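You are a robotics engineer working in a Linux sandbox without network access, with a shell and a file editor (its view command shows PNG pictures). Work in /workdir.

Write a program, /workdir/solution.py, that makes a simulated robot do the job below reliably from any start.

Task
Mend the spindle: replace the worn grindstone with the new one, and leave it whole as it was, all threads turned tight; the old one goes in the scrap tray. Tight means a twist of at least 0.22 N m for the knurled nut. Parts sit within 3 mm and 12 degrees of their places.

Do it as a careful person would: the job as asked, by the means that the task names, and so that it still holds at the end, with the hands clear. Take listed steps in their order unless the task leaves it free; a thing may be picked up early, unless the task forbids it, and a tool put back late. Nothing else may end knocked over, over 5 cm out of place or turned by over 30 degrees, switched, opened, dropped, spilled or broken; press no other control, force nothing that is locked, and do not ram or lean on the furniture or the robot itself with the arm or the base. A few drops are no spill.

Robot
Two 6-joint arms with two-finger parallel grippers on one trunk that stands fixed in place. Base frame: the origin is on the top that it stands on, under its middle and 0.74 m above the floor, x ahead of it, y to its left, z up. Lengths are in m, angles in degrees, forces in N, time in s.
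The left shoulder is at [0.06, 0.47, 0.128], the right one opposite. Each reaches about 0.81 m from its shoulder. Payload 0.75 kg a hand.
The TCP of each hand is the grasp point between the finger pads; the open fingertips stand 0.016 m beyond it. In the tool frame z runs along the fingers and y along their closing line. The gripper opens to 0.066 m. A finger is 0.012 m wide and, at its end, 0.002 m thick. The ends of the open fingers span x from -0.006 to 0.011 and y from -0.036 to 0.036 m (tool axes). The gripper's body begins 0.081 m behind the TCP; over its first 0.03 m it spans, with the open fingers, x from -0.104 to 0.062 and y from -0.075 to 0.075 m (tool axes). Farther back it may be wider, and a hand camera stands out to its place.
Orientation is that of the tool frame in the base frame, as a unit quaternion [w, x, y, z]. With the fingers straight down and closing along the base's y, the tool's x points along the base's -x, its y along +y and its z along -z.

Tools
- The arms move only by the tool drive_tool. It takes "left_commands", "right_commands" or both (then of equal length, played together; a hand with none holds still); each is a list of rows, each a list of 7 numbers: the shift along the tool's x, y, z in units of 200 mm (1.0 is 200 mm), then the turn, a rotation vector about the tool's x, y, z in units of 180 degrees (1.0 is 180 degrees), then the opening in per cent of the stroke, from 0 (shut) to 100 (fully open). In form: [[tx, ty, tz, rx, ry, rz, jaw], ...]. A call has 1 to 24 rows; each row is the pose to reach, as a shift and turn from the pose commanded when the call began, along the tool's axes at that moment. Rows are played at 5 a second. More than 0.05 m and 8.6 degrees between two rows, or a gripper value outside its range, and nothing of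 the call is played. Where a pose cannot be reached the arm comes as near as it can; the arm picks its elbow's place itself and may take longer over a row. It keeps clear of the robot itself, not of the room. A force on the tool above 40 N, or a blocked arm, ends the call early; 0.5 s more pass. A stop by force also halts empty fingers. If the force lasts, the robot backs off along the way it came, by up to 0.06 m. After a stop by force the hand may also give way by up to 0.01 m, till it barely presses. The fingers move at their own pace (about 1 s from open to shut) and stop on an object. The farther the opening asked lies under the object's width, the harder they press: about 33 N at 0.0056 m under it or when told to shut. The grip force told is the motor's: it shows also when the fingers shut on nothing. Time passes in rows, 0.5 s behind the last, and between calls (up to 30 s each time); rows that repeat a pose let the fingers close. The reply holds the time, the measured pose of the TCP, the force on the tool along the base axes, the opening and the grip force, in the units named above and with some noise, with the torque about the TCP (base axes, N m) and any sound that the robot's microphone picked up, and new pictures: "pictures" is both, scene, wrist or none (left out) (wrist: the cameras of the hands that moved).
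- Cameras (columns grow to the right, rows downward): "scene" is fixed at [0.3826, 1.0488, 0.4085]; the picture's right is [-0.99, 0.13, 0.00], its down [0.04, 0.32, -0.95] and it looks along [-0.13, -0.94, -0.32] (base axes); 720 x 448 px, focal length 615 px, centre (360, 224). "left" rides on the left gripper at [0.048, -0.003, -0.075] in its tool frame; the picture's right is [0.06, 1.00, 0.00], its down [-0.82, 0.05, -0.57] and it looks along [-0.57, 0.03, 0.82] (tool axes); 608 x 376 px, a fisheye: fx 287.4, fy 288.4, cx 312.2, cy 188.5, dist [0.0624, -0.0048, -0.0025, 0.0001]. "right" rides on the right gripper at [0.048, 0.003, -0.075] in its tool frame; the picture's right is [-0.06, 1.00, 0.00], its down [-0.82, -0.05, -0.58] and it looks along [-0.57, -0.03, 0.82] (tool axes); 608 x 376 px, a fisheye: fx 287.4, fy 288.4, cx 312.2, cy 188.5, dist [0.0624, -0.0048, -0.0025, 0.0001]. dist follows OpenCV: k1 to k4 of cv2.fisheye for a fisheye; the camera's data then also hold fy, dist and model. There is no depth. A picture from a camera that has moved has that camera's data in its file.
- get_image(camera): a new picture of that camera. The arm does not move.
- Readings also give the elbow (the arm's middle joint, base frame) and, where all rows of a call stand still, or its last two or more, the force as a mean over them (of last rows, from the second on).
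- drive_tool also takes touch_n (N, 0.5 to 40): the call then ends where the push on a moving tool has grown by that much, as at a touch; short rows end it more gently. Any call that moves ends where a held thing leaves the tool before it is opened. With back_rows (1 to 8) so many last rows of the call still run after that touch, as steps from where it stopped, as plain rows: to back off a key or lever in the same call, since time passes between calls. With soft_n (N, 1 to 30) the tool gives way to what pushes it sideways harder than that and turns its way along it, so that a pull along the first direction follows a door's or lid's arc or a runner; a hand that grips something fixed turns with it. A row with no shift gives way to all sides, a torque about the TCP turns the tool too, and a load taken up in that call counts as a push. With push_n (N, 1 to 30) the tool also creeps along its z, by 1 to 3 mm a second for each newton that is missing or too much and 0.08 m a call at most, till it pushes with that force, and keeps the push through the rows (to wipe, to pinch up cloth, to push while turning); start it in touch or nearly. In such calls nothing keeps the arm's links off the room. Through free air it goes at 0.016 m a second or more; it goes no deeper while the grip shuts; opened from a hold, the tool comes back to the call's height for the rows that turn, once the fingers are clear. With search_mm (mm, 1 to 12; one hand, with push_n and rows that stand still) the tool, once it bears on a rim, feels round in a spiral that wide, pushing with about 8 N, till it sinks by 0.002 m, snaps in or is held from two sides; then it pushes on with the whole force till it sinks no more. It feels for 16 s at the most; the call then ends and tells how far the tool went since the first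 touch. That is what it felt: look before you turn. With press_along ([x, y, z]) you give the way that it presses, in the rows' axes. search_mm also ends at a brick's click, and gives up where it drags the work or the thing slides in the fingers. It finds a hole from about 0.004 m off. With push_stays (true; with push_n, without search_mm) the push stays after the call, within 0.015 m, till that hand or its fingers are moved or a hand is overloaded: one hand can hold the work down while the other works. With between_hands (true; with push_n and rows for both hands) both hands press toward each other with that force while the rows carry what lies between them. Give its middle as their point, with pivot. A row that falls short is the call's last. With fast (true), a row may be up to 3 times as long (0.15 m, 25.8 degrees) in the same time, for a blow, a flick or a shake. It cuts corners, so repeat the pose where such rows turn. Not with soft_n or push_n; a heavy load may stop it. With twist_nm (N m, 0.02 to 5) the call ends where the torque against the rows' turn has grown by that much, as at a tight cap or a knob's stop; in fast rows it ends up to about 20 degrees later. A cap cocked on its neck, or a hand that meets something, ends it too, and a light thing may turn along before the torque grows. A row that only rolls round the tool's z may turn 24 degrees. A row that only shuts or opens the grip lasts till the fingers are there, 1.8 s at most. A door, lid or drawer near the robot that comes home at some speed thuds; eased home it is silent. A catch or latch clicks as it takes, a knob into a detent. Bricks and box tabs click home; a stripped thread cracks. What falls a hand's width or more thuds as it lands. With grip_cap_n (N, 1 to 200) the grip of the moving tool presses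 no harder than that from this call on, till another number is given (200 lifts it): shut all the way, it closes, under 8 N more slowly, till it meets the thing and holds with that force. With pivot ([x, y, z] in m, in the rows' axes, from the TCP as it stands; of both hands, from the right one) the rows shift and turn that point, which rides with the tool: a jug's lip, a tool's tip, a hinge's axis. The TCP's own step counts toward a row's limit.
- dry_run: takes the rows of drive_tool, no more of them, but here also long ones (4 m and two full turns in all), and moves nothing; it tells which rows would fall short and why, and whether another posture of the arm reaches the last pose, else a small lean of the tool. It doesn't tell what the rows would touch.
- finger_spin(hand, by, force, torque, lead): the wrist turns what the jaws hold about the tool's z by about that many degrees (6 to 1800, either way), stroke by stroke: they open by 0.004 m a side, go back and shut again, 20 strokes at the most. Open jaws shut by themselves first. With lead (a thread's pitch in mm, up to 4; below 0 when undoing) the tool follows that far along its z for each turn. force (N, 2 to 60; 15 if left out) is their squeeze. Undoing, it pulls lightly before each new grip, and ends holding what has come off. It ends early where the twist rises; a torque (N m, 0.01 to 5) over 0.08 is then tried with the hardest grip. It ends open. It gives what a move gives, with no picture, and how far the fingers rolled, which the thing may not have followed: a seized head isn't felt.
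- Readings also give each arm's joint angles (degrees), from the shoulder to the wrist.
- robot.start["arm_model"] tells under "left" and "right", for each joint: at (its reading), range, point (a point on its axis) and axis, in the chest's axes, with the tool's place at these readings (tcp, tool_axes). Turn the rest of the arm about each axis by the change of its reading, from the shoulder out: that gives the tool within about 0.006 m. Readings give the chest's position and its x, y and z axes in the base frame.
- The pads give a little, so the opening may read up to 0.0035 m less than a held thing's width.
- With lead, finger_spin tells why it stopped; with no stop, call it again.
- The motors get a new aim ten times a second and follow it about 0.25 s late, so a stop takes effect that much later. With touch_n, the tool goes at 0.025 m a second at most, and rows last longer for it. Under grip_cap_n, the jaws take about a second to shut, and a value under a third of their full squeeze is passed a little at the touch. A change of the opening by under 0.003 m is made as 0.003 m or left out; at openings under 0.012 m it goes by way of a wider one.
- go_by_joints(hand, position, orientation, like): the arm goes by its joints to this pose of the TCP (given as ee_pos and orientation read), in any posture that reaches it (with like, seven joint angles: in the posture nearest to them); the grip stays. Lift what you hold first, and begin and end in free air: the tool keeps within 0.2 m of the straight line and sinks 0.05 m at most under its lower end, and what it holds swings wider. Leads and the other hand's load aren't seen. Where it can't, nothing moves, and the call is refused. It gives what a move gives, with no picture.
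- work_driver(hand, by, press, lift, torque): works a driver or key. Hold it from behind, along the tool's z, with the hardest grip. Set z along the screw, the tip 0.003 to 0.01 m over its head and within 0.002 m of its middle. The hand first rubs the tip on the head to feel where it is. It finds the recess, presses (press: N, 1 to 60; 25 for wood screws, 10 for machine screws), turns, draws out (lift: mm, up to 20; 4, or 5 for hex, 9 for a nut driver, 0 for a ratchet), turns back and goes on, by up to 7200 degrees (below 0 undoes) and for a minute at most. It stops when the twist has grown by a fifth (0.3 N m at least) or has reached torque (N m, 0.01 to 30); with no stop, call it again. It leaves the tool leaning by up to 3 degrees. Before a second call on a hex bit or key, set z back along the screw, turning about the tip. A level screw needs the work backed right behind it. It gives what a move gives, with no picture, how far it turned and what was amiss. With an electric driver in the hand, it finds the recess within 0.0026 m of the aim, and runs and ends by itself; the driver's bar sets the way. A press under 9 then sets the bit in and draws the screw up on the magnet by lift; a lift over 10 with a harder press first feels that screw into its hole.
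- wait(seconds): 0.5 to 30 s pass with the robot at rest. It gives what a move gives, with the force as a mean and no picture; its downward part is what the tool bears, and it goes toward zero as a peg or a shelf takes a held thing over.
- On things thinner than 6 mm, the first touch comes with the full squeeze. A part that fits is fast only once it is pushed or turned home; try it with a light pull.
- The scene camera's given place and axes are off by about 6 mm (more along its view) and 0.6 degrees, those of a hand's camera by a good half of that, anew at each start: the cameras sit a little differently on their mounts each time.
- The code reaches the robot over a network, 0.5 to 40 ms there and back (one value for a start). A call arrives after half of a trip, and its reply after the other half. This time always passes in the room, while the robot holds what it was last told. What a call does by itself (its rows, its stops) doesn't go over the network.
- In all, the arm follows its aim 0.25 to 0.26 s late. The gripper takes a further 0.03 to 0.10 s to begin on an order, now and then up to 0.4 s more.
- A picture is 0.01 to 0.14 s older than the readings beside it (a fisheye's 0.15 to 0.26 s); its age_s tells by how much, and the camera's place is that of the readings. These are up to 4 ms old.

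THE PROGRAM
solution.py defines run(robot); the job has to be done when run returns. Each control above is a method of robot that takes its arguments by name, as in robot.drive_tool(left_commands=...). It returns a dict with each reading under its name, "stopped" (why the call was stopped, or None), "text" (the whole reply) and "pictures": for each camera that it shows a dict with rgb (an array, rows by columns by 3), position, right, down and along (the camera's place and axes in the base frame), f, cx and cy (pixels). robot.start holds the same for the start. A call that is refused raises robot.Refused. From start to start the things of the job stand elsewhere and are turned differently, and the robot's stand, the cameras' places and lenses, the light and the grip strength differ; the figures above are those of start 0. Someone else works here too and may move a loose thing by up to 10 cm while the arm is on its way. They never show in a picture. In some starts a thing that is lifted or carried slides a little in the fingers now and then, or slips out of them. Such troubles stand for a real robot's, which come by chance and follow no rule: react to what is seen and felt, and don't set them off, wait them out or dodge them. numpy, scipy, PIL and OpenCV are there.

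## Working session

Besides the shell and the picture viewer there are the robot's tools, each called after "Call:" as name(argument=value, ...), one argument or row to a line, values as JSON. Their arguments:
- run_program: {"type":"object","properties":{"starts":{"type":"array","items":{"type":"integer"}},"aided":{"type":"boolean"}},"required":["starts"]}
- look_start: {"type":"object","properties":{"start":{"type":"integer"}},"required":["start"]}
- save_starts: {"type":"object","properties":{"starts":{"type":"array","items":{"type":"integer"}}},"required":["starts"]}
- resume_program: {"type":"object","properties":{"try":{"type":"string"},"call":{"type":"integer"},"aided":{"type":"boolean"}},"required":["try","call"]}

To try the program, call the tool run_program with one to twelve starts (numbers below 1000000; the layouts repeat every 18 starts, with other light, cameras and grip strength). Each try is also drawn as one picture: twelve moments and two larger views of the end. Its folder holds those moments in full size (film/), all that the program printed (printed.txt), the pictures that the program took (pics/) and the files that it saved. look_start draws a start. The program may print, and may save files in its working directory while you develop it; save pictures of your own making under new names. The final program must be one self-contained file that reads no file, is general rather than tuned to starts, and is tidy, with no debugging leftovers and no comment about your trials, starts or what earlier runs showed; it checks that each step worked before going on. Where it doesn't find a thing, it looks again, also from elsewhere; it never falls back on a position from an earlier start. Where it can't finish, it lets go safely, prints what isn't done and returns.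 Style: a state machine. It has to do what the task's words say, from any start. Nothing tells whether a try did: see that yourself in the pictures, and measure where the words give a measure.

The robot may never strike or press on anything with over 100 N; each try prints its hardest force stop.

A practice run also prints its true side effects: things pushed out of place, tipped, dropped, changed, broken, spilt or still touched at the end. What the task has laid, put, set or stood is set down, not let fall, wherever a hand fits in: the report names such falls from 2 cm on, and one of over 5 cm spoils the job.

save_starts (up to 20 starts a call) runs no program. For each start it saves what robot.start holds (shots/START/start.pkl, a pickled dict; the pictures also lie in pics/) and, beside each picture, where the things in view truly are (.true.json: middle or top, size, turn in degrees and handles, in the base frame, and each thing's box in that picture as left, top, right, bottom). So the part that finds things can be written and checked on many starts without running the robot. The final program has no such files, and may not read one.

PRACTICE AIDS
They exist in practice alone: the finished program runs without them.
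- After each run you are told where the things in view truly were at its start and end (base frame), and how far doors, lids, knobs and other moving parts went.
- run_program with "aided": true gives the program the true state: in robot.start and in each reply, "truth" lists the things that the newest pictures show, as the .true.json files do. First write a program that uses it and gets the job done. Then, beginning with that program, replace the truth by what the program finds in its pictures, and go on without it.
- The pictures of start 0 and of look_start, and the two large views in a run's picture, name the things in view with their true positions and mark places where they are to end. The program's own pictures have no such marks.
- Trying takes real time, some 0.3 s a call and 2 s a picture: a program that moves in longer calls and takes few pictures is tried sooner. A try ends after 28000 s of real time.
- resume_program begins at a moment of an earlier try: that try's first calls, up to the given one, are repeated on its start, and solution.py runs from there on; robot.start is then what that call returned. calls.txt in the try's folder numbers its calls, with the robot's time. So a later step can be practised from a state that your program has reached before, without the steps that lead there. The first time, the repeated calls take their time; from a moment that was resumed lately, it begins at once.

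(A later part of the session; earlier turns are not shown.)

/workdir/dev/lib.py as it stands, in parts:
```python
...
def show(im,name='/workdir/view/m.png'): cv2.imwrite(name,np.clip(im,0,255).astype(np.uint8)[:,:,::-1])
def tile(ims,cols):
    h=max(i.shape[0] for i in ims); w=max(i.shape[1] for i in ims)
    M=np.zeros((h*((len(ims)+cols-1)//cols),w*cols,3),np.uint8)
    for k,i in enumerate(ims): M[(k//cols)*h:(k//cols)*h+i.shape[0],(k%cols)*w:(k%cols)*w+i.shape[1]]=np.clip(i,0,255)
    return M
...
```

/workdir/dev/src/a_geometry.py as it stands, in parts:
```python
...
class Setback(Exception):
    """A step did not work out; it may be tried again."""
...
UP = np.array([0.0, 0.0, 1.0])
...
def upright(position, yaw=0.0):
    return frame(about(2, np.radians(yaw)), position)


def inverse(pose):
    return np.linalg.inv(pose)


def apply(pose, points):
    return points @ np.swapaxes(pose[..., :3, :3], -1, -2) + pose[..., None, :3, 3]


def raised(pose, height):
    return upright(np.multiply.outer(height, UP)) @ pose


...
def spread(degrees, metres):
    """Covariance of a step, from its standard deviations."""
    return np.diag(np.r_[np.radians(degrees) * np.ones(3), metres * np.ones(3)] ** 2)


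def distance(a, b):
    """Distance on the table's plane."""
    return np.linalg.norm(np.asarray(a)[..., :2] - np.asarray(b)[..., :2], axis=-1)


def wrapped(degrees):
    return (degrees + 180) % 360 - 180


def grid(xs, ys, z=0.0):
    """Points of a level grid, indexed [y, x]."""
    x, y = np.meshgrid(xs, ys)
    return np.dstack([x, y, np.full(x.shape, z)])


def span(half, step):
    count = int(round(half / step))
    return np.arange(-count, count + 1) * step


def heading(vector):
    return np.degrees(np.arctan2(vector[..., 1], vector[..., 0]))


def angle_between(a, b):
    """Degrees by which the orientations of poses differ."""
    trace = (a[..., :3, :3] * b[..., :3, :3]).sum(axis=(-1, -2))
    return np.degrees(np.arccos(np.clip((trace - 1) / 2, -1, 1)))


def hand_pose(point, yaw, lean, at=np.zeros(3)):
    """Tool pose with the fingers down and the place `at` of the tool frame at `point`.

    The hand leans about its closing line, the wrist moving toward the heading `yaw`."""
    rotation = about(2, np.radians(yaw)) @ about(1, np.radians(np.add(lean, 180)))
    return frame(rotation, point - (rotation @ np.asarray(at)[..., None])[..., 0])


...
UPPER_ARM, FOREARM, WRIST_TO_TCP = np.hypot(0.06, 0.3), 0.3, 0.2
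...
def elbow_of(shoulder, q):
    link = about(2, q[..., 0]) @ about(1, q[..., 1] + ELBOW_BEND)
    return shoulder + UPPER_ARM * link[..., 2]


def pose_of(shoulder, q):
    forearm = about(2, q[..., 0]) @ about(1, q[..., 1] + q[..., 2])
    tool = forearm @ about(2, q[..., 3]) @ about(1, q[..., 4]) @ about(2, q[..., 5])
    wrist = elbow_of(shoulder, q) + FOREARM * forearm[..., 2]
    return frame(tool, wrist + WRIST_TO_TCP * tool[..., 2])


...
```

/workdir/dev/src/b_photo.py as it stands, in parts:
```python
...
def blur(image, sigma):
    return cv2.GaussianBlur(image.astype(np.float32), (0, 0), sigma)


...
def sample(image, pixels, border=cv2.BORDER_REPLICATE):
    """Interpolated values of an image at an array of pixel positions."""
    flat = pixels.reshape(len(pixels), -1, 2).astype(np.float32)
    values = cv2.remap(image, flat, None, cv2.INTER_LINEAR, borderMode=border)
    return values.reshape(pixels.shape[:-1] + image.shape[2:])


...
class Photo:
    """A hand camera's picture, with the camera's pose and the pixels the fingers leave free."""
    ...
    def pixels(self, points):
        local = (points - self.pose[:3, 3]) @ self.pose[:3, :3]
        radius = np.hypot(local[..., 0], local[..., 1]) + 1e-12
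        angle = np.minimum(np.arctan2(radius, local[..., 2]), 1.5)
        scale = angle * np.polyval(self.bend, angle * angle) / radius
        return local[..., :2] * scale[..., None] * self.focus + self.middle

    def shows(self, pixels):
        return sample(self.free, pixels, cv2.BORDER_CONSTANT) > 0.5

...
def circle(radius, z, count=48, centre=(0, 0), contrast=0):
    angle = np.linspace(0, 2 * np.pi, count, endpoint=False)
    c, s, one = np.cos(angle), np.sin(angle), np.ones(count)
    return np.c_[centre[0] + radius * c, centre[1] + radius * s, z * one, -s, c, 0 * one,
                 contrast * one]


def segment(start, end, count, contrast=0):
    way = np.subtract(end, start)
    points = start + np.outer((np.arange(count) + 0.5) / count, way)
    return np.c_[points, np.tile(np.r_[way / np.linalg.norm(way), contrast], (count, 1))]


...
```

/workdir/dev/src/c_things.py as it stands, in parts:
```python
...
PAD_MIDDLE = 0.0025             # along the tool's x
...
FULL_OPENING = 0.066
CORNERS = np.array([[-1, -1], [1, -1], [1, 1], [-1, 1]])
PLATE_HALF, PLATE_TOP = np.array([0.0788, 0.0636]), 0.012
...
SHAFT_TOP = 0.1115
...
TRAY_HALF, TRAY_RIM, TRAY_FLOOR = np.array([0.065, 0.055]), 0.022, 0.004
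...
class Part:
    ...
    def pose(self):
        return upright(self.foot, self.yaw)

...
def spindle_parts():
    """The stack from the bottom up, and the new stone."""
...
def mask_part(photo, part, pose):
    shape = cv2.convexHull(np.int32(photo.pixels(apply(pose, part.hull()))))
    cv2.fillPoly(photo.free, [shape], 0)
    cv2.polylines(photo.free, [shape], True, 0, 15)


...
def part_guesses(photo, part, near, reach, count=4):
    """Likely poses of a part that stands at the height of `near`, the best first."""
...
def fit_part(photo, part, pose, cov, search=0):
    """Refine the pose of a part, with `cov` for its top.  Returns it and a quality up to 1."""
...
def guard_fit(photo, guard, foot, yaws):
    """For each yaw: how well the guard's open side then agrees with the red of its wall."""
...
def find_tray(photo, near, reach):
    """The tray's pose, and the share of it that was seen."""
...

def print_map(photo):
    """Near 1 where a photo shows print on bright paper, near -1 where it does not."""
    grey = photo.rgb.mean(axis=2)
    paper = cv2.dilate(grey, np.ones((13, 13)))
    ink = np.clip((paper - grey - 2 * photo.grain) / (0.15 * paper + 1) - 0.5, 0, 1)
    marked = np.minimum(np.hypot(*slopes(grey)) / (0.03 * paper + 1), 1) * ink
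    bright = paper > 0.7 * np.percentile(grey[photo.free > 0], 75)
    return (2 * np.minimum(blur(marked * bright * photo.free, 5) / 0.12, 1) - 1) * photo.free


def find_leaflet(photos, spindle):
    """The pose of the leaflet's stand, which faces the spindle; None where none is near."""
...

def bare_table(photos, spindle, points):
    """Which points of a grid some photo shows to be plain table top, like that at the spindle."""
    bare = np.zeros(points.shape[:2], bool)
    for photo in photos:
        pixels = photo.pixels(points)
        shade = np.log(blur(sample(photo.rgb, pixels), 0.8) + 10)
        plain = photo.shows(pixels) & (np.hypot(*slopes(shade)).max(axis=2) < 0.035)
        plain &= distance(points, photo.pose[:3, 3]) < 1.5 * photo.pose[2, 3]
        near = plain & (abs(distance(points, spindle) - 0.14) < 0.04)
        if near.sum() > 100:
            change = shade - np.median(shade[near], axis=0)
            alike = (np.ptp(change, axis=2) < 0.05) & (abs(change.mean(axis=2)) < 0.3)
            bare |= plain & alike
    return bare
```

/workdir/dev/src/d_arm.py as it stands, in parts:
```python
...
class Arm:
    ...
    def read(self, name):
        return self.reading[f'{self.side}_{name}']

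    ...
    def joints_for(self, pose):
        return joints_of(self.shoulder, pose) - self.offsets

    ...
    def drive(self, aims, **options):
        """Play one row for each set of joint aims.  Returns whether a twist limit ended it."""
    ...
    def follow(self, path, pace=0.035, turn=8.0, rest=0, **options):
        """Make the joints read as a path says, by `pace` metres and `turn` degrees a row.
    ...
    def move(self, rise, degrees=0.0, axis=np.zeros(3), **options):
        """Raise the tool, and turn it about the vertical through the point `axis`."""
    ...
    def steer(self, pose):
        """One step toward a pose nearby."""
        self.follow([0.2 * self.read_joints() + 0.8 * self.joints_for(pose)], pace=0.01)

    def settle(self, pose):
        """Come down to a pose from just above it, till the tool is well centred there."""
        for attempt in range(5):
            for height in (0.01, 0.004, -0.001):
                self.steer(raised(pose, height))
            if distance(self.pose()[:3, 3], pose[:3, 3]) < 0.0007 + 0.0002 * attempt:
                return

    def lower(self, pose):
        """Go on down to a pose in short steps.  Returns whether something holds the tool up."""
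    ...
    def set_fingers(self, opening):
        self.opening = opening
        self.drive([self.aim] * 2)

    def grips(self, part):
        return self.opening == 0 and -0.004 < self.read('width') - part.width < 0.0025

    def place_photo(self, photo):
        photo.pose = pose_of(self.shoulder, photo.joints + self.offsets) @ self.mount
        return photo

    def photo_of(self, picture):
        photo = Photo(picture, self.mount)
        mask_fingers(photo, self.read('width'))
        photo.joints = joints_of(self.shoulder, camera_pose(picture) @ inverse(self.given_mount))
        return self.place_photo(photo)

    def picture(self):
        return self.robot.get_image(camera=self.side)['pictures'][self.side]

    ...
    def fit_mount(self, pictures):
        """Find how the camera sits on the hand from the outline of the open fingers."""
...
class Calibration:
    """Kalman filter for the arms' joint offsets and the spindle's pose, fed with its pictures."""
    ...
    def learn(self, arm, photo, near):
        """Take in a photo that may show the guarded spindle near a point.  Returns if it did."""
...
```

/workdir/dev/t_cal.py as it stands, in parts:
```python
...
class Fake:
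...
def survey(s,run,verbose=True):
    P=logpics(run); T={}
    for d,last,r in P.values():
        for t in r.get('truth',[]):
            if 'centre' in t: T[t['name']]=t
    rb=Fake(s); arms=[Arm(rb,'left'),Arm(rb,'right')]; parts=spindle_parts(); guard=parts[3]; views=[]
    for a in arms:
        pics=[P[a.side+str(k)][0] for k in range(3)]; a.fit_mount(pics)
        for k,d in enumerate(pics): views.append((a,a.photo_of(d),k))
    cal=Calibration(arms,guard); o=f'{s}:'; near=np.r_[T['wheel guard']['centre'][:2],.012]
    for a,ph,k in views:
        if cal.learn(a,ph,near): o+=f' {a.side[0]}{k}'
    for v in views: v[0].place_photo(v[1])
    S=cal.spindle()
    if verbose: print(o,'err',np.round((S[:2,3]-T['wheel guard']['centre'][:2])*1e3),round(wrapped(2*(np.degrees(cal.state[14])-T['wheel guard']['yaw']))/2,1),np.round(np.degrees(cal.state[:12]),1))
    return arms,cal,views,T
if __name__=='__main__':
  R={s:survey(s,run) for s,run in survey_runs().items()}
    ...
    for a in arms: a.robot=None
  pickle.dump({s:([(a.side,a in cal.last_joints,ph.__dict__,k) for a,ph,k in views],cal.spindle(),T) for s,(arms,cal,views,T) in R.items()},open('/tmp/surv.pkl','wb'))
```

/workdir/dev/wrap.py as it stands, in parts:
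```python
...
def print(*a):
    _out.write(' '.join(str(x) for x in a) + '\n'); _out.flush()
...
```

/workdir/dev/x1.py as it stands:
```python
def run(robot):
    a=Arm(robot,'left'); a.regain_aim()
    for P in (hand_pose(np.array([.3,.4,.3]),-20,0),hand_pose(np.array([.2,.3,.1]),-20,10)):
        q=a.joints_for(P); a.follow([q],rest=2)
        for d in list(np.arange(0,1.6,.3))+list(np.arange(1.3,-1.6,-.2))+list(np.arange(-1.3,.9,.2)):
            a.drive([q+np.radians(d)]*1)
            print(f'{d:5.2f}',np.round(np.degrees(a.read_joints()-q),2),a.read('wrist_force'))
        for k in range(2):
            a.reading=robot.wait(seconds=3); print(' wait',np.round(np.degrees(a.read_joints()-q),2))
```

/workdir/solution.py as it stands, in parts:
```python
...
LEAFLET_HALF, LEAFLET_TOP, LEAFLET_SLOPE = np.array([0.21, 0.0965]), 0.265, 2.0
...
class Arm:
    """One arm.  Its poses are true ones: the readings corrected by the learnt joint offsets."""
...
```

```bash
cd /workdir; cat > dev/t_leaf.py <<'E'
from lib import *
import time
D=pickle.load(open('/tmp/surv.pkl','rb')); ims=[]; ims2=[]
for s,(views,S,T) in D.items():
    ph=[]
    for side,ok,d,k in views:
        p=Photo.__new__(Photo); p.__dict__=d
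        if ok: ph.append(p)
    if not ph: continue
    t0=time.time(); L=find_leaflet(ph,S[:3,3]); t=T.get('leaflet'); o=f'{s} {time.time()-t0:.1f}s true {t and (t["centre"][:2],t["yaw"])}'
    if L is not None:
        o+=f' found {L[:2,3]} {heading(L[:3,0]):.0f}'
        if t: o+=f" err local {np.round(apply(inverse(upright(np.r_[t['centre'][:2],0],t['yaw'])),L[None,:3,3])[0,:2]*1e3)}"
    print(o)
    pts=grid(np.arange(-.1,.65,.005),np.arange(-.55,.55,.005)); B=bare_table(ph,S[:3,3],pts)
    im=np.zeros(pts.shape); w=np.zeros(pts.shape[:2])
    for p in ph:
        px=p.pixels(pts); sh=p.shows(px)/(distance(pts,p.pose[:3,3])+.1)**6; im+=sample(p.rgb,px)*sh[...,None]; w+=sh
    im=im/(w[...,None]+1e-9); im[B]=im[B]*[.6,1,.6]; im=np.ascontiguousarray(im)
    if L is not None:
        c=apply(L,np.c_[LEAFLET_HALF*CORNERS,np.zeros(4)]); cv2.polylines(im,[np.int32((c[:,:2]-[-.1,-.55])/.005)],True,(255,0,255),1)
    im=cv2.resize(im[::-1],None,fx=1.6,fy=1.6); cv2.putText(im,str(s),(4,20),0,.7,(255,255,0),2); ims.append(im)
    if s in (0,4,17): ims2+=[cv2.resize(np.dstack([(print_map(p)+1)*127]*3)*.6+.4*p.rgb,None,fx=.46,fy=.46) for p in ph]
show(np.vstack([tile(ims,7),cv2.resize(tile(ims2,6),(1680,346))]))
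E
python3 dev/t_leaf.py
```

```text
0 2.0s true ([0.398, 0.029], -136.0) found [0.4596 0.079 ] -171 err local [-79.   7.]
1 1.3s true ([0.289, -0.129], -140.0) found [ 0.2859 -0.1311] -135 err local [ 4. -0.]
2 1.0s true ([0.527, 0.04], -146.0) found [0.5105 0.0549] -145 err local [  5. -22.]
3 2.2s true ([-0.166, -0.017], 89.0) found [-0.1469 -0.0452] 86 err local [-28. -20.]
4 1.3s true ([-0.189, 0.14], 89.0)
5 0.6s true ([0.478, -0.025], -133.0) found [ 0.4362 -0.0155] -134 err local [ 22. -37.]
6 1.2s true ([-0.169, 0.065], 89.0) found [-0.1516  0.0908] 90 err local [ 26. -17.]
7 0.6s true ([0.377, 0.01], -139.0) found [0.3682 0.0041] -133 err local [10. -1.]
8 0.6s true ([0.312, -0.04], -135.0) found [ 0.3569 -0.0571] -108 err local [-20.  44.]
9 0.6s true ([-0.169, 0.07], 91.0) found [0.0061 0.0681] 49 err local [  -5. -175.]
11 1.2s true ([0.435, 0.031], -138.0) found [0.4272 0.0297] -133 err local [ 7. -4.]
13 1.4s true ([-0.107, -0.167], 139.0) found [-0.0472 -0.1435] 100 err local [-30. -57.]
16 0.6s true ([0.453, 0.085], -128.0) found [0.4514 0.0665] -127 err local [16. 10.]
17 1.5s true ([0.174, -0.282], 149.0) found [ 0.2172 -0.2853] 152 err local [-39. -19.]
```

View /workdir/view/m.png

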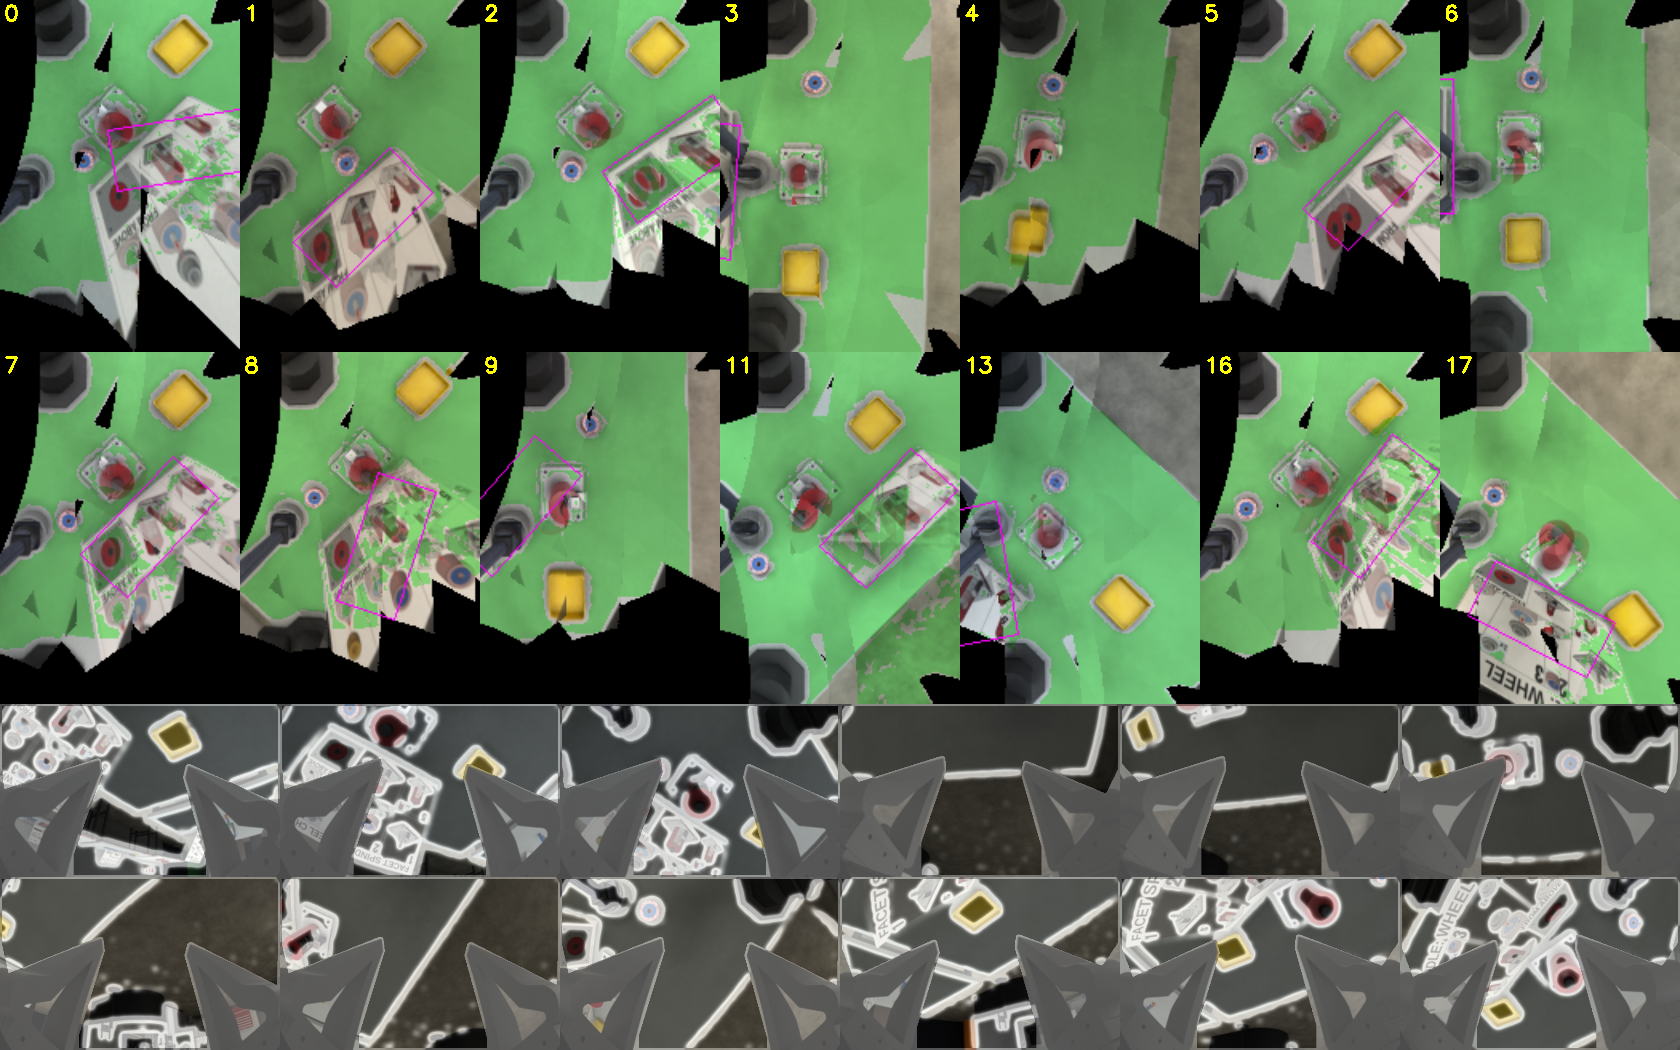

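```bash
cd /workdir; cat > dev/t_leaf2.py <<'E'
from lib import *
D=pickle.load(open('/tmp/surv.pkl','rb')); ims=[]
def board():
    w,h=LEAFLET_HALF; c=np.array([[-w,-h,0],[w,-h,0],[w,-h+LEAFLET_TOP/LEAFLET_SLOPE,LEAFLET_TOP],[-w,-h+LEAFLET_TOP/LEAFLET_SLOPE,LEAFLET_TOP]])
    return np.vstack([segment(a,b,30) for a,b in zip(c,np.roll(c,-1,0))])
for s,k in ((0,1),(7,1),(1,2),(17,4),(11,4),(2,0)):
    views,S,T=D[s]; p=Photo.__new__(Photo); p.__dict__=views[k][2]; t=T['leaflet']
    im=np.clip(p.rgb,0,255).astype(np.uint8).copy()
    for u in p.pixels(apply(upright(np.r_[t['centre'][:2],0],t['yaw']),board()[:,:3])): cv2.circle(im,tuple(np.int32(u+.5).tolist()),1,(255,0,255),-1)
    ims.append(im)
show(tile(ims,3))
E
python3 dev/t_leaf2.py
```

```text
(no output)
```

View /workdir/view/m.png

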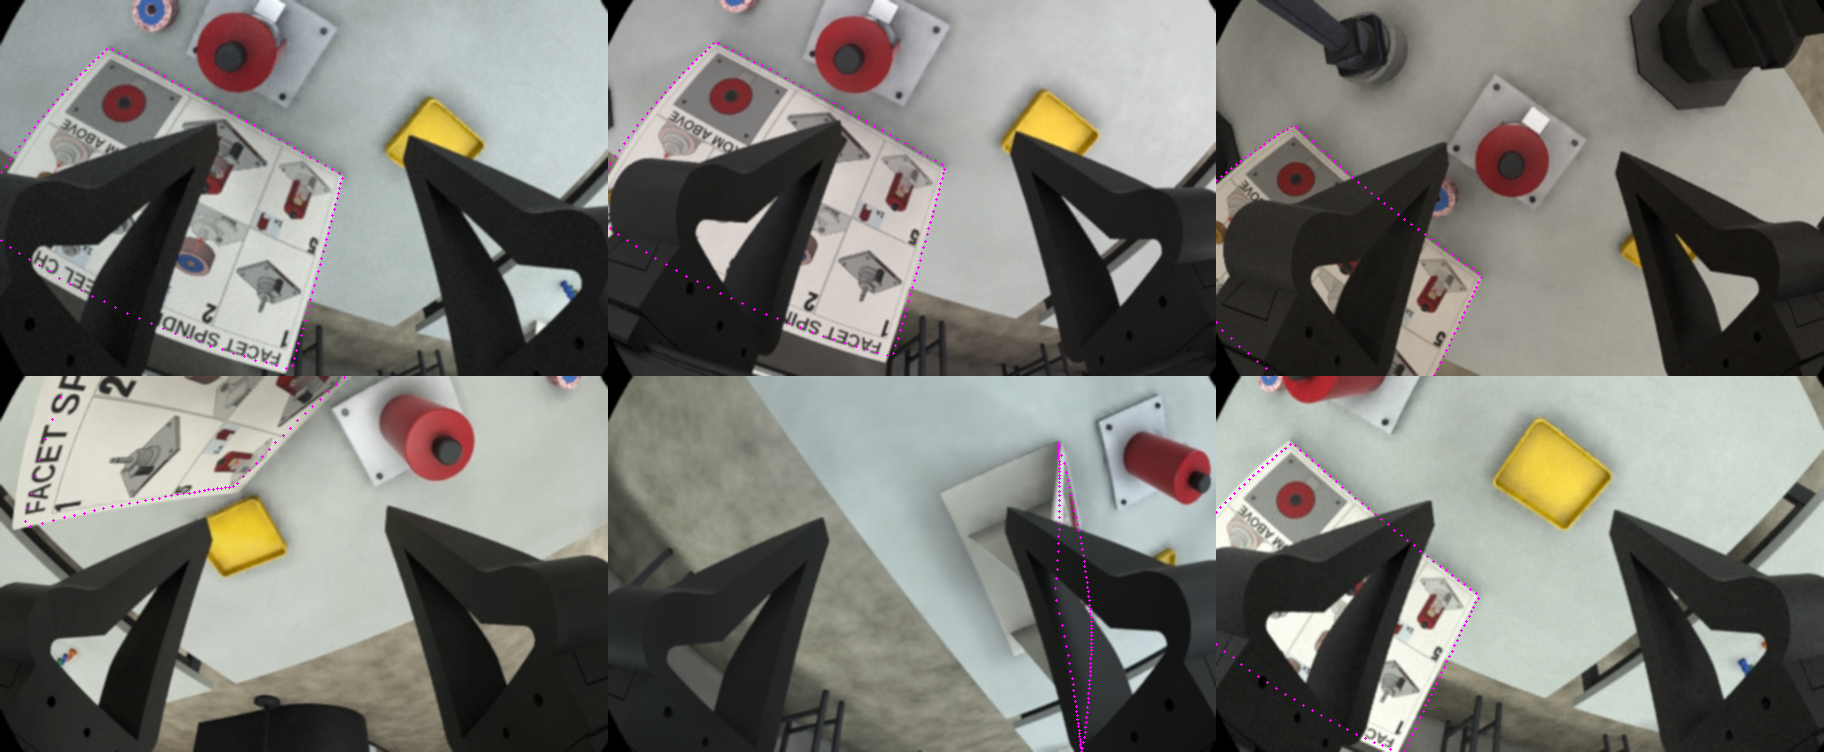

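```bash
cd /workdir; python3 - <<'E'
p='/workdir/dev/src/c_things.py'; s=open(p).read()
old=s[s.index('def print_map('):s.index('def bare_table(')]
new='''def print_map(photo, known):
    """1 where a photo shows print on bright paper, -1 where not, 0 over the known things."""
    def disc(size):
        return cv2.getStructuringElement(cv2.MORPH_ELLIPSE, (size, size))

    shown = photo.free.copy()
    for points in known:
        cv2.fillPoly(shown, [cv2.convexHull(np.int32(photo.pixels(points)))], 0)
    grey = photo.rgb.mean(axis=2)
    paper = cv2.morphologyEx(grey, cv2.MORPH_CLOSE, disc(13))
    ink = (paper - grey > 0.07 * paper + 2 * photo.grain) & (shown > 0)
    ink &= paper > 0.6 * np.percentile(grey[shown > 0], 75)
    filled = cv2.morphologyEx(np.uint8(ink), cv2.MORPH_CLOSE, disc(45))
    return blur((2.0 * cv2.morphologyEx(filled, cv2.MORPH_OPEN, disc(9)) - 1) * shown, 2)


def find_leaflet(photos, spindle, known):
    """The pose of the leaflet's stand, which faces the spindle; None where none is near."""
    (half, depth), top = LEAFLET_HALF, LEAFLET_TOP
    x, z, _ = grid(np.linspace(0.015 - half, half - 0.015, 13),
                   np.linspace(0.012, top - 0.012, 8)).reshape(-1, 3).T
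    face = np.c_[x, z / LEAFLET_SLOPE - depth, z]
    around = np.r_[face[:13] - [0, 0.015, 0.012], face[::13] - [0.025, 0, 0],
                   face[12::13] + [0.025, 0, 0]]
    points = np.r_[face, around]
    weights = np.r_[np.ones(len(face)), -np.ones(len(around))] / len(face)
    maps = [print_map(photo, known) for photo in photos]

    def scores(poses):
        total, placed = np.zeros(len(poses)), apply(poses, points)
        for photo, printed in zip(photos, maps):
            eye = apply(inverse(poses), photo.pose[None, :3, 3])[:, 0] - face.mean(axis=0)
            facing = np.clip(eye @ [0, -LEAFLET_SLOPE, 1] / np.linalg.norm(eye, axis=1), 0, 1)
            seen = sample(printed, photo.pixels(placed), cv2.BORDER_CONSTANT)
            total += facing * (seen @ weights + 0.25 * abs(seen[:, len(face):]).mean(axis=1)
                               * (seen[:, :len(face)].mean(axis=1) > 0) * 0)
        return total

    places = grid(span(0.6, 0.025), span(0.6, 0.025)).reshape(-1, 3)
    places = places[abs(distance(places, [0, 0]) - 0.38) < 0.22]
    poses = np.vstack([upright(places + spindle, heading(places) - 90 + turn)
                       for turn in span(48, 12)])
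    for step in (0.012, 0.005):
        best = poses[np.argmax(scores(poses))]
        shifts = grid(span(3 * step, step), span(3 * step, step)).reshape(-1, 3)
        poses = best @ np.vstack([upright(shifts, turn) for turn in span(900 * step, 300 * step)])
    score = scores(poses)
    global SCORE; SCORE=score.max()
    return poses[np.argmax(score)] if score.max() > 0.1 else None


'''
s=s.replace(old,new); open(p,'w').write(s)
p='/workdir/dev/t_leaf.py'; s=open(p).read()
s=s.replace("t0=time.time(); L=find_leaflet(ph,S[:3,3]);","""def cyl(c,r,h): return np.vstack([circle(r,z,12,c[:2])[:,:3] for z in (0,h)])
    known=[apply(S,np.c_[(PLATE_HALF+.012)*CORNERS,np.zeros(4)]),cyl(S[:3,3],.045,.15),cyl(T['new grindstone']['centre'],.04,.03),cyl(T['scrap tray']['centre'],.095,.02),cyl([0,0],.06,.2),cyl([.06,.47],.11,.1),cyl([.06,-.47],.11,.1)]
    t0=time.time(); L=find_leaflet(ph,S[:3,3],known);""").replace("print_map(p)","print_map(p,known)").replace("print(o)","print(o,round(SCORE_(),2))").replace("D=pickle","import lib\nSCORE_=lambda: lib.SCORE\nD=pickle")
open(p,'w').write(s)
E
python3 dev/t_leaf.py
```

```text
0 2.0s true ([0.398, 0.029], -136.0) found [0.387  0.0246] -135 err local [11. -4.] 1.16
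1 0.8s true ([0.289, -0.129], -140.0) found [ 0.3037 -0.1049] -140 err local [-27.  -9.] 0.95
2 1.6s true ([0.527, 0.04], -146.0) found [0.5059 0.0385] -145 err local [ 18. -11.] 1.22
3 1.9s true ([-0.166, -0.017], 89.0) found [-0.0746  0.1144] 104 err local [133. -89.] 0.16
4 0.8s true ([-0.189, 0.14], 89.0) 0.1
5 1.5s true ([0.478, -0.025], -133.0) found [ 0.4469 -0.0316] -133 err local [ 26. -18.] 0.95
6 1.8s true ([-0.169, 0.065], 89.0) found [-0.058   0.4273] 14 err local [ 364. -105.] 0.13
7 0.7s true ([0.377, 0.01], -139.0) found [ 0.4227 -0.0385] -113 err local [-3. 67.] 0.98
8 1.1s true ([0.312, -0.04], -135.0) found [ 0.3668 -0.0207] -111 err local [-52.  25.] 0.9
9 0.8s true ([-0.169, 0.07], 91.0) found [ 0.2339 -0.2621] 145 err local [-339. -397.] 0.13
11 1.7s true ([0.435, 0.031], -138.0) found [0.4235 0.0261] -135 err local [12. -4.] 1.35
13 1.9s true ([-0.107, -0.167], 139.0) found [-0.1066 -0.1559] 140 err local [ 7. -9.] 0.36
16 0.8s true ([0.453, 0.085], -128.0) found [0.4458 0.0767] -134 err local [11. -1.] 1.04
17 1.8s true ([0.174, -0.282], 149.0) found [ 0.1893 -0.2862] 145 err local [-15.  -4.] 0.73
```

View /workdir/view/m.png

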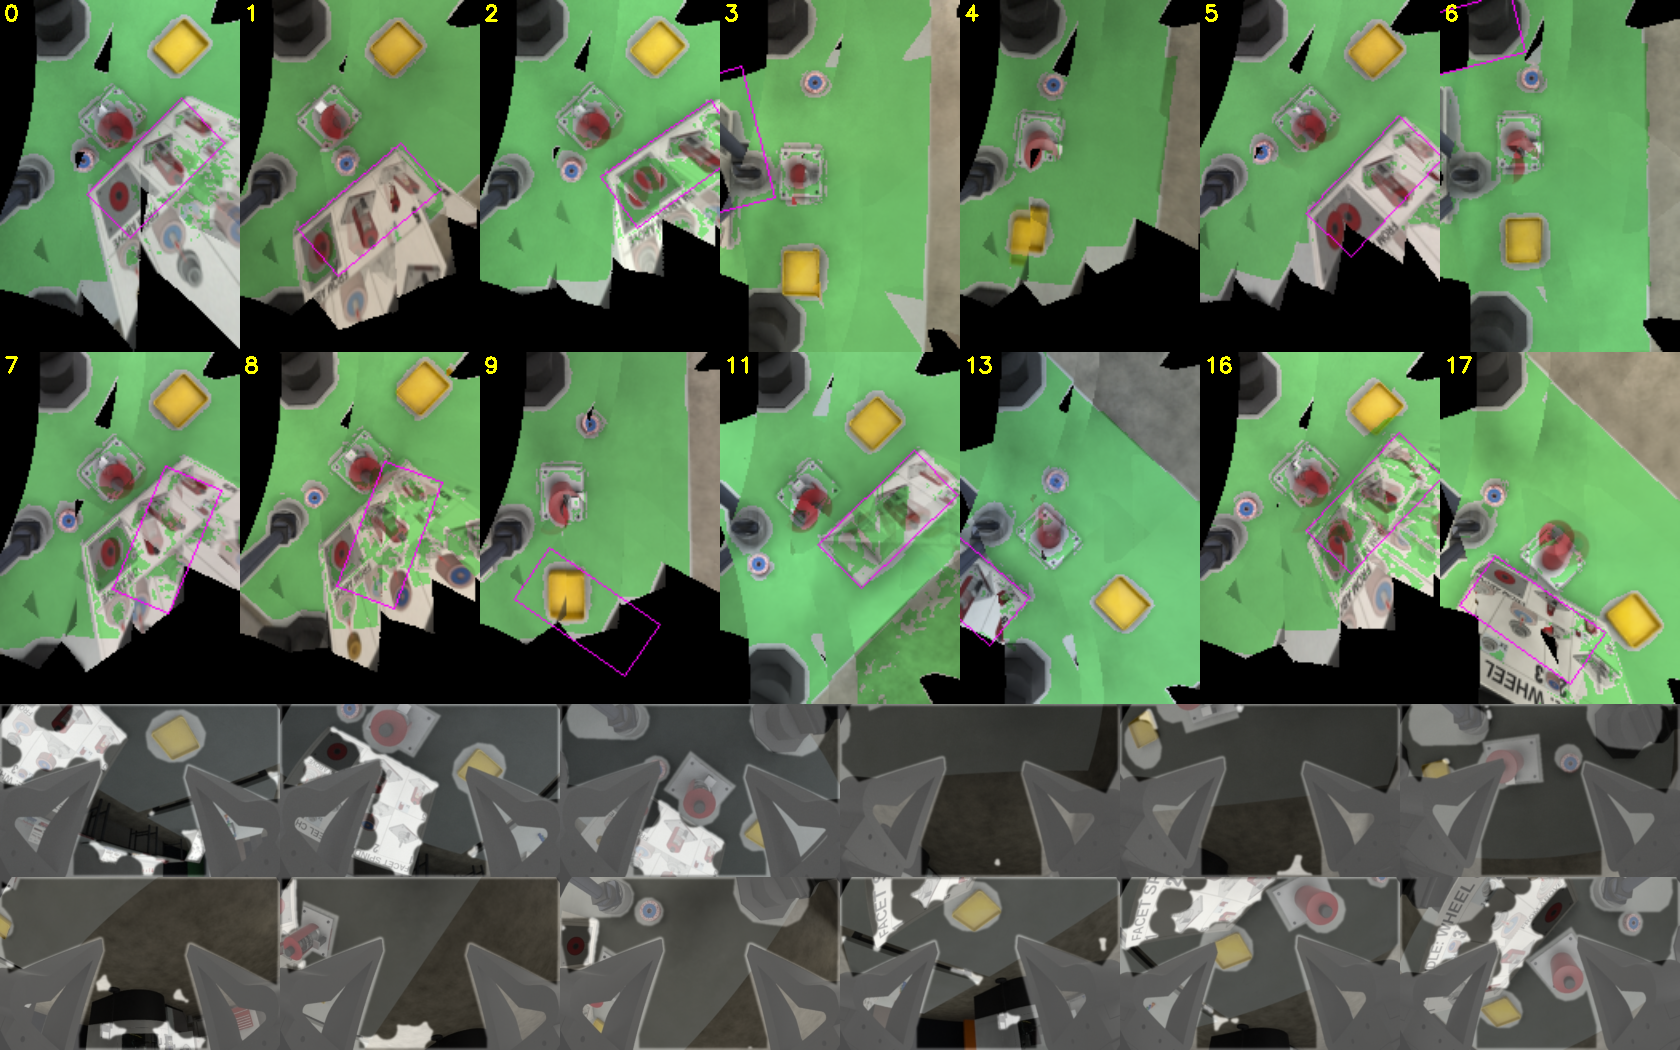

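```bash
cd /workdir; python3 - <<'E'
p='/workdir/dev/src/c_things.py'; s=open(p).read()
old=s[s.index('def print_map('):s.index('def find_leaflet(')]
new='''def print_map(photo, known):
    """1 where a photo shows print on bright paper, -1 where not, 0 over the known things."""
    def morphed(image, operation, size):
        disc = cv2.getStructuringElement(cv2.MORPH_ELLIPSE, (size, size))
        return cv2.morphologyEx(np.uint8(image), operation, disc).astype(np.float32)

    shown = photo.free.copy()
    for points in known:
        cv2.fillPoly(shown, [cv2.convexHull(np.int32(photo.pixels(points)))], 0)
    grey = photo.rgb.mean(axis=2)
    bright = 0.6 * np.percentile(grey[shown > 0], 75)
    ink = False
    for size, contrast in ((13, 0.07), (95, 0.3)):
        paper = morphed(grey * shown, cv2.MORPH_CLOSE, size)
        ink |= (paper - grey > contrast * paper + 2 * photo.grain) & (paper > bright)
    filled = morphed(morphed(ink * shown, cv2.MORPH_CLOSE, 45), cv2.MORPH_OPEN, 9)
    return blur((2 * filled - 1) * shown, 2)


'''
s=s.replace(old,new)
s=s.replace('''            total += facing * (seen @ weights + 0.25 * abs(seen[:, len(face):]).mean(axis=1)
                               * (seen[:, :len(face)].mean(axis=1) > 0) * 0)
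''','''            total += facing * (seen @ weights)
''').replace("score.max() > 0.1 else","score.max() > 0.3 else")
open(p,'w').write(s)
E
python3 dev/t_leaf.py
```

```text
0 2.2s true ([0.398, 0.029], -136.0) found [0.394  0.0316] -136 err local [ 1. -5.] 1.44
1 2.0s true ([0.289, -0.129], -140.0) found [ 0.2987 -0.1099] -141 err local [-20.  -8.] 1.21
2 1.3s true ([0.527, 0.04], -146.0) found [0.5306 0.0556] -145 err local [-12. -11.] 1.56
3 1.9s true ([-0.166, -0.017], 89.0) 0.16
4 0.9s true ([-0.189, 0.14], 89.0) 0.1
5 1.7s true ([0.478, -0.025], -133.0) found [ 0.4615 -0.0152] -133 err local [  4. -19.] 1.16
6 2.4s true ([-0.169, 0.065], 89.0) 0.16
7 1.5s true ([0.377, 0.01], -139.0) found [0.3654 0.0027] -138 err local [14. -2.] 1.35
8 0.9s true ([0.312, -0.04], -135.0) found [0.3447 0.0042] -135 err local [-54.  -8.] 1.15
9 0.9s true ([-0.169, 0.07], 91.0) 0.11
11 4.0s true ([0.435, 0.031], -138.0) found [0.4258 0.0295] -137 err local [ 8. -5.] 1.64
13 2.2s true ([-0.107, -0.167], 139.0) found [-0.1006 -0.1482] 137 err local [  8. -18.] 0.4
16 1.1s true ([0.453, 0.085], -128.0) found [0.4541 0.0744] -129 err local [8. 7.] 1.48
17 1.9s true ([0.174, -0.282], 149.0) found [ 0.1864 -0.2903] 145 err local [-15.   1.] 1.11
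```

```bash
cd /workdir; sed -i '/global SCORE/d' dev/src/c_things.py
cat > dev/src/e_room.py <<'E'


# --------------------------------------------------------------------------------------- room

YAWS = np.arange(-180, 180, 10)
LEANS = np.arange(-20, 41, 5)
CLEAR_HEIGHT = SHAFT_TOP + 0.023    # of a carried part's foot over the spindle


@dataclass
class Block:
    """An obstacle: an upright box with rounded corners, whose front may slope back."""
    pose: np.ndarray
    radius: float
    top: float
    half: tuple = (0, 0)
    slope: float = 0

    def gap(self, points):
        local = (points - self.pose[:3, 3]) @ self.pose[:3, :3]
        aside = np.maximum(abs(local[..., :2]) - self.half, 0)
        gap = np.maximum(np.hypot(aside[..., 0], aside[..., 1]) - self.radius,
                         local[..., 2] - self.top)
        if self.slope:
            before = local[..., 2] - self.slope * (local[..., 1] + self.half[1])
            gap = np.maximum(gap, before / np.hypot(1, self.slope) - self.radius)
        return gap

    def hull(self, margin):
        rings = [circle(self.radius + margin, z, 12, corner)[:, :3]
                 for corner in CORNERS * self.half for z in (0, min(self.top, 0.2))]
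        return apply(self.pose, np.vstack(rings))


def arm_spheres(arm, q, opening):
    """Middles and radii of spheres that cover the hand and the arm."""
    fingers = [(PAD_MIDDLE, side * (opening / 2 + out), z, radius) for side in (-1, 1)
               for out, z, radius in ((0.002, 0.01, 0.006), (0.007, -0.008, 0.01),
                                      (0.012, -0.03, 0.017), (0.018, -0.06, 0.026))]
    body = [(x, y, -0.101, 0.022) for x in (-0.085, -0.02, 0.045) for y in (-0.056, 0, 0.056)]
    back = [(x, y, -0.15, 0.04) for x in (-0.065, 0.035) for y in (-0.035, 0.035)]
    hand = np.array(fingers + body + back + [(0.06, 0, -0.085, 0.028), (0, 0, -WRIST_TO_TCP, 0.05)])
    middles = apply(pose_of(arm.shoulder, q), hand[:, :3])
    wrist, elbow = middles[..., -1:, :], elbow_of(arm.shoulder, q)[..., None, :]
    links = (elbow + np.c_[[0, 0.25, 0.5, 0.75]] * (wrist - elbow),
             elbow + np.c_[[0.2, 0.4]] * (arm.shoulder - elbow))
    return np.concatenate([middles, *links], axis=-2), np.r_[hand[:, 3], [0.04] * 6]


class Room:
    """What is known to stand on the table, and how the arms keep clear of it."""

    def __init__(self, arms, parts):
        self.arms, self.parts = arms, parts
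        self.spindle = self.tray = self.leaflet = None
        self.ground = LEAFLET_TOP - 0.01    # the hands stay above this till the leaflet is placed
        self.spots = np.zeros((0, 3))       # on bare table

    def blocks(self, ignoring=()):
        blocks = [Block(np.eye(4), 0.05, 1.0)]
        for arm in self.arms:
            base = upright(arm.shoulder * [1, 1, 0])
            blocks += [Block(base, 0.1, 0.02), Block(base, 0.06, 0.1)]
        if self.spindle is not None:
            rest = self.spindle @ upright([0, -0.0465, 0])
            blocks += [Block(self.spindle, 0, 0.015, PLATE_HALF), Block(self.spindle, 0.027, 0.061),
                       Block(self.spindle, 0.008, SHAFT_TOP), Block(rest, 0, 0.063, (0.014, 0.0115))]
        if self.tray is not None and 'tray' not in ignoring:
            blocks.append(Block(self.tray, 0, TRAY_RIM, TRAY_HALF))
        if self.leaflet is not None:
            blocks.append(Block(self.leaflet, 0.008, LEAFLET_TOP, LEAFLET_HALF, LEAFLET_SLOPE))
        for part in self.parts:
            if part.place not in ('hand', 'lost') and part not in ignoring:
                blocks += [Block(part.pose, radius, top) for radius, top in part.tiers]
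        return blocks

    def gaps(self, points, ignoring=()):
        return np.min([block.gap(points) for block in self.blocks(ignoring)], axis=0)

    def arm_gaps(self, arm, q, opening, ignoring=()):
        middles, radii = arm_spheres(arm, q, opening)
        over_ground = middles[..., 2] - np.where(radii == 0.04, 0, self.ground)
        return np.minimum(self.gaps(middles, ignoring), over_ground) - radii, radii

    def cost(self, arm, poses, opening=FULL_OPENING, ignoring=()):
        """How awkward tool poses are; infinite where the arm cannot take them."""
        q = arm.joints_for(poses)
        leeway, cost = arm.leeway(q), np.full(poses.shape[:-2], np.inf)
        within = leeway > 1.4
        gaps, radii = self.arm_gaps(arm, q[within], opening, ignoring)
        cramped = (np.maximum(1 - gaps / np.minimum(2 * radii, 0.04), 0) ** 2).sum(axis=-1)
        cost[within] = np.where(gaps.min(axis=-1) > 0, cramped, np.inf)
        return cost + np.maximum(1 - leeway / 6, 0) ** 2 + 0.3 * (q[..., 5] / np.pi) ** 2

    def handling_cost(self, arm, part, poses, foot, ignoring=()):
        """The cost of holding a part that stands at `foot`, and of lifting it from there."""
        ignoring = [part, *ignoring]
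        lean = np.degrees(np.arccos(np.clip(-poses[..., 2, 2], -1, 1)))
        return ((lean / 25) ** 2 + self.cost(arm, poses, part.opening, ignoring)
                + self.cost(arm, raised(poses, CLEAR_HEIGHT - foot[2]), part.width, ignoring))

    def clearance(self, arm, path):
        """The least gap that the arm and its load keep on a path."""
        gap = self.arm_gaps(arm, path, arm.read('width'))[0].min()
        if arm.load:
            points = apply(pose_of(arm.shoulder, path + arm.offsets) @ arm.hold, arm.load.hull())
            gap = min(gap, self.gaps(points).min(), points[..., 2].min())
        return gap

    def travel(self, arm, pose):
        """Take an arm straight up as far as needed, across, and straight down to a pose."""
        columns = []
        for end in (arm.pose(), pose):
            q = arm.joints_for(raised(end, np.arange(0, 0.4, 0.01)))
            leeway = arm.leeway(q)
            columns.append((end[2, 3], q[np.cumsum(leeway < min(0.8, leeway[0] - 0.1)) == 0]))
        routes = []
        for level in np.arange(0, 0.42, 0.01):
            up, down = (q[:1 + max(0, round((level - z) / 0.01))] for z, q in columns)
            across = np.linspace(up[-1], down[-1], 40)
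            gap = self.clearance(arm, across)
            routes.append((min(gap, 0.025) - 0.02 * level, gap, up, np.r_[across[1:], down[::-1]]))
            if gap > 0.025:
                break
        _, gap, up, onward = max(routes, key=lambda route: route[0])
        if gap < 0.004:
            raise Setback(f'the {arm.side} arm finds no free way')
        if len(up) > 1:
            arm.follow(up[1:], pace=0.02)
        arm.follow(onward, rest=2)
E
cat > dev/src/f_job.py <<'E'


# ---------------------------------------------------------------------------------------- job

PITCH = 0.00175
THREAD_LENGTH = 0.01            # how far above its seat the nut leaves the thread
TIGHT, FIRM = 0.26, 0.33        # N m as read: what is enough, and what is aimed for
RELAY = 4.0                     # the cost of setting a part down for a new grip
SURVEY = ((0.38, 0.37, -15, 0), (0.27, 0.25, -20, 0), (0.15, 0.2, -15, 18), (0.2, 0.3, -70, 12))
SIGHTS = np.array([[-0.04, 0, 0.18], [-0.055, 0, 0.24], [-0.065, 0, 0.28]])
SIGHTS_PAST_LOAD = np.array([[-0.03, side * 0.14, z] for side in (-1, 1) for z in (0.17, 0.22)])


class State(Enum):
    SURVEY = 'find the spindle, the tray and the new stone'
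    GAUGE = 'measure where they stand'
    GUARD_OFF = 'take off the guard'
    NUT_OFF = 'unscrew the nut'
    FLANGE_OFF = 'take off the flange'
    WORN_OUT = 'put the worn stone in the scrap tray'
    NEW_IN = 'fit the new stone'
    FLANGE_ON = 'fit the flange'
    NUT_ON = 'start the nut on its thread'
    NUT_DOWN = 'run the nut down'
    NUT_TIGHT = 'tighten the nut'
    GUARD_ON = 'fit the guard'
    CHECK = 'check that all is in place'
    DONE = 'done'


def cheapest(costs):
    """Index of the least of an array of costs."""
    if not np.isfinite(costs).any():
        raise Setback('no pose within reach is clear of the things around')
    return np.unravel_index(np.argmin(costs), np.shape(costs))


class Job:
    """The state machine.  Each state is a method, which may name a state to go back to."""

    def __init__(self, robot):
        self.robot = robot
        self.arms = [Arm(robot, 'left'), Arm(robot, 'right')]
        self.parts = spindle_parts()
        self.worn, self.flange, self.nut, self.guard, self.new = self.parts
        self.room = Room(self.arms, self.parts)
        self.worker = self.arms[0]      # the arm that works on the spindle
        self.views = []                 # (arm, photo) of the survey
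        self.stroke = (0, 0)            # the yaws between which the hand turns the nut
        self.nut_lean = 0
        self.setbacks = dict.fromkeys(State, 0)

    def run(self):
        order, state = list(State), State.SURVEY
        while state is not State.DONE:
            try:
                state = getattr(self, state.name.lower())() or order[order.index(state) + 1]
            except (Setback, self.robot.Refused) as trouble:
                print(f'Trouble while trying to {state.value}: {trouble}')
                self.setbacks[state] += 1
                if self.setbacks[state] > 5:
                    print('Not done:', '; '.join(s.value for s in order[order.index(state):-1]))
                    break
                self.attempt(self.recover)
        self.leave()

    def attempt(self, action, *arguments):
        try:
            action(*arguments)
        except (Setback, self.robot.Refused) as trouble:
            print(trouble)

    def recover(self):
        """Note what has been dropped, and free the hands that carry nothing."""
        for arm in self.arms:
            if arm.load:
                arm.set_fingers(0)
                if not arm.grips(arm.load):
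                    part, arm.load = arm.load, None
                    part.place, part.foot = 'lost', (arm.pose() @ arm.hold)[:3, 3] * [1, 1, 0]
            if not arm.load and arm.opening < FULL_OPENING:
                arm.set_fingers(FULL_OPENING)

    def leave(self):
        """Set down whatever is held, and take both hands out of the way."""
        self.attempt(self.recover)
        for arm in self.arms:
            if arm.load:
                self.attempt(self.park, arm, 'table')
            self.attempt(self.retire, arm)

    # ------------------------------------------------------------------------------- states

    def survey(self):
        self.views, shift = [], 0.03 * self.setbacks[State.SURVEY]
        for arm in self.arms:
            pictures = []
            for x, y, yaw, lean in SURVEY:
                point = [x + shift, (y + shift * np.sin(90 * shift)) * arm.sign, 0.32]
                self.go(arm, hand_pose(point, (yaw + 200 * shift) * arm.sign, lean))
                pictures.append(arm.picture())
            arm.fit_mount(pictures)
            self.views += [(arm, arm.photo_of(picture)) for picture in pictures]
        for part, height in ((self.guard, PLATE_TOP), (self.new, 0)):
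            guesses = [guess for _, photo in self.views for guess in part_guesses(
                photo, part, photo.pose[:3, 3] * [1, 1, 0] + [0.05, 0, height], 0.4, 1)]
            score, pose = max(guesses, key=lambda guess: guess[0], default=(0, None))
            if score < 0.2:
                raise Setback(f'the {part.name} was not seen')
            part.foot = pose[:3, 3]
        self.new.place = 'table'
        self.place_tray([photo for _, photo in self.views], [0.3, 0], 0.55)

    def gauge(self):
        room, guard = self.room, self.guard
        self.worker = min(self.arms, key=lambda arm: distance(arm.shoulder, guard.foot))
        calibration = Calibration(self.arms, guard)
        looks, side = [], 70 * self.setbacks[State.GAUGE] + self.worker.sign * 110
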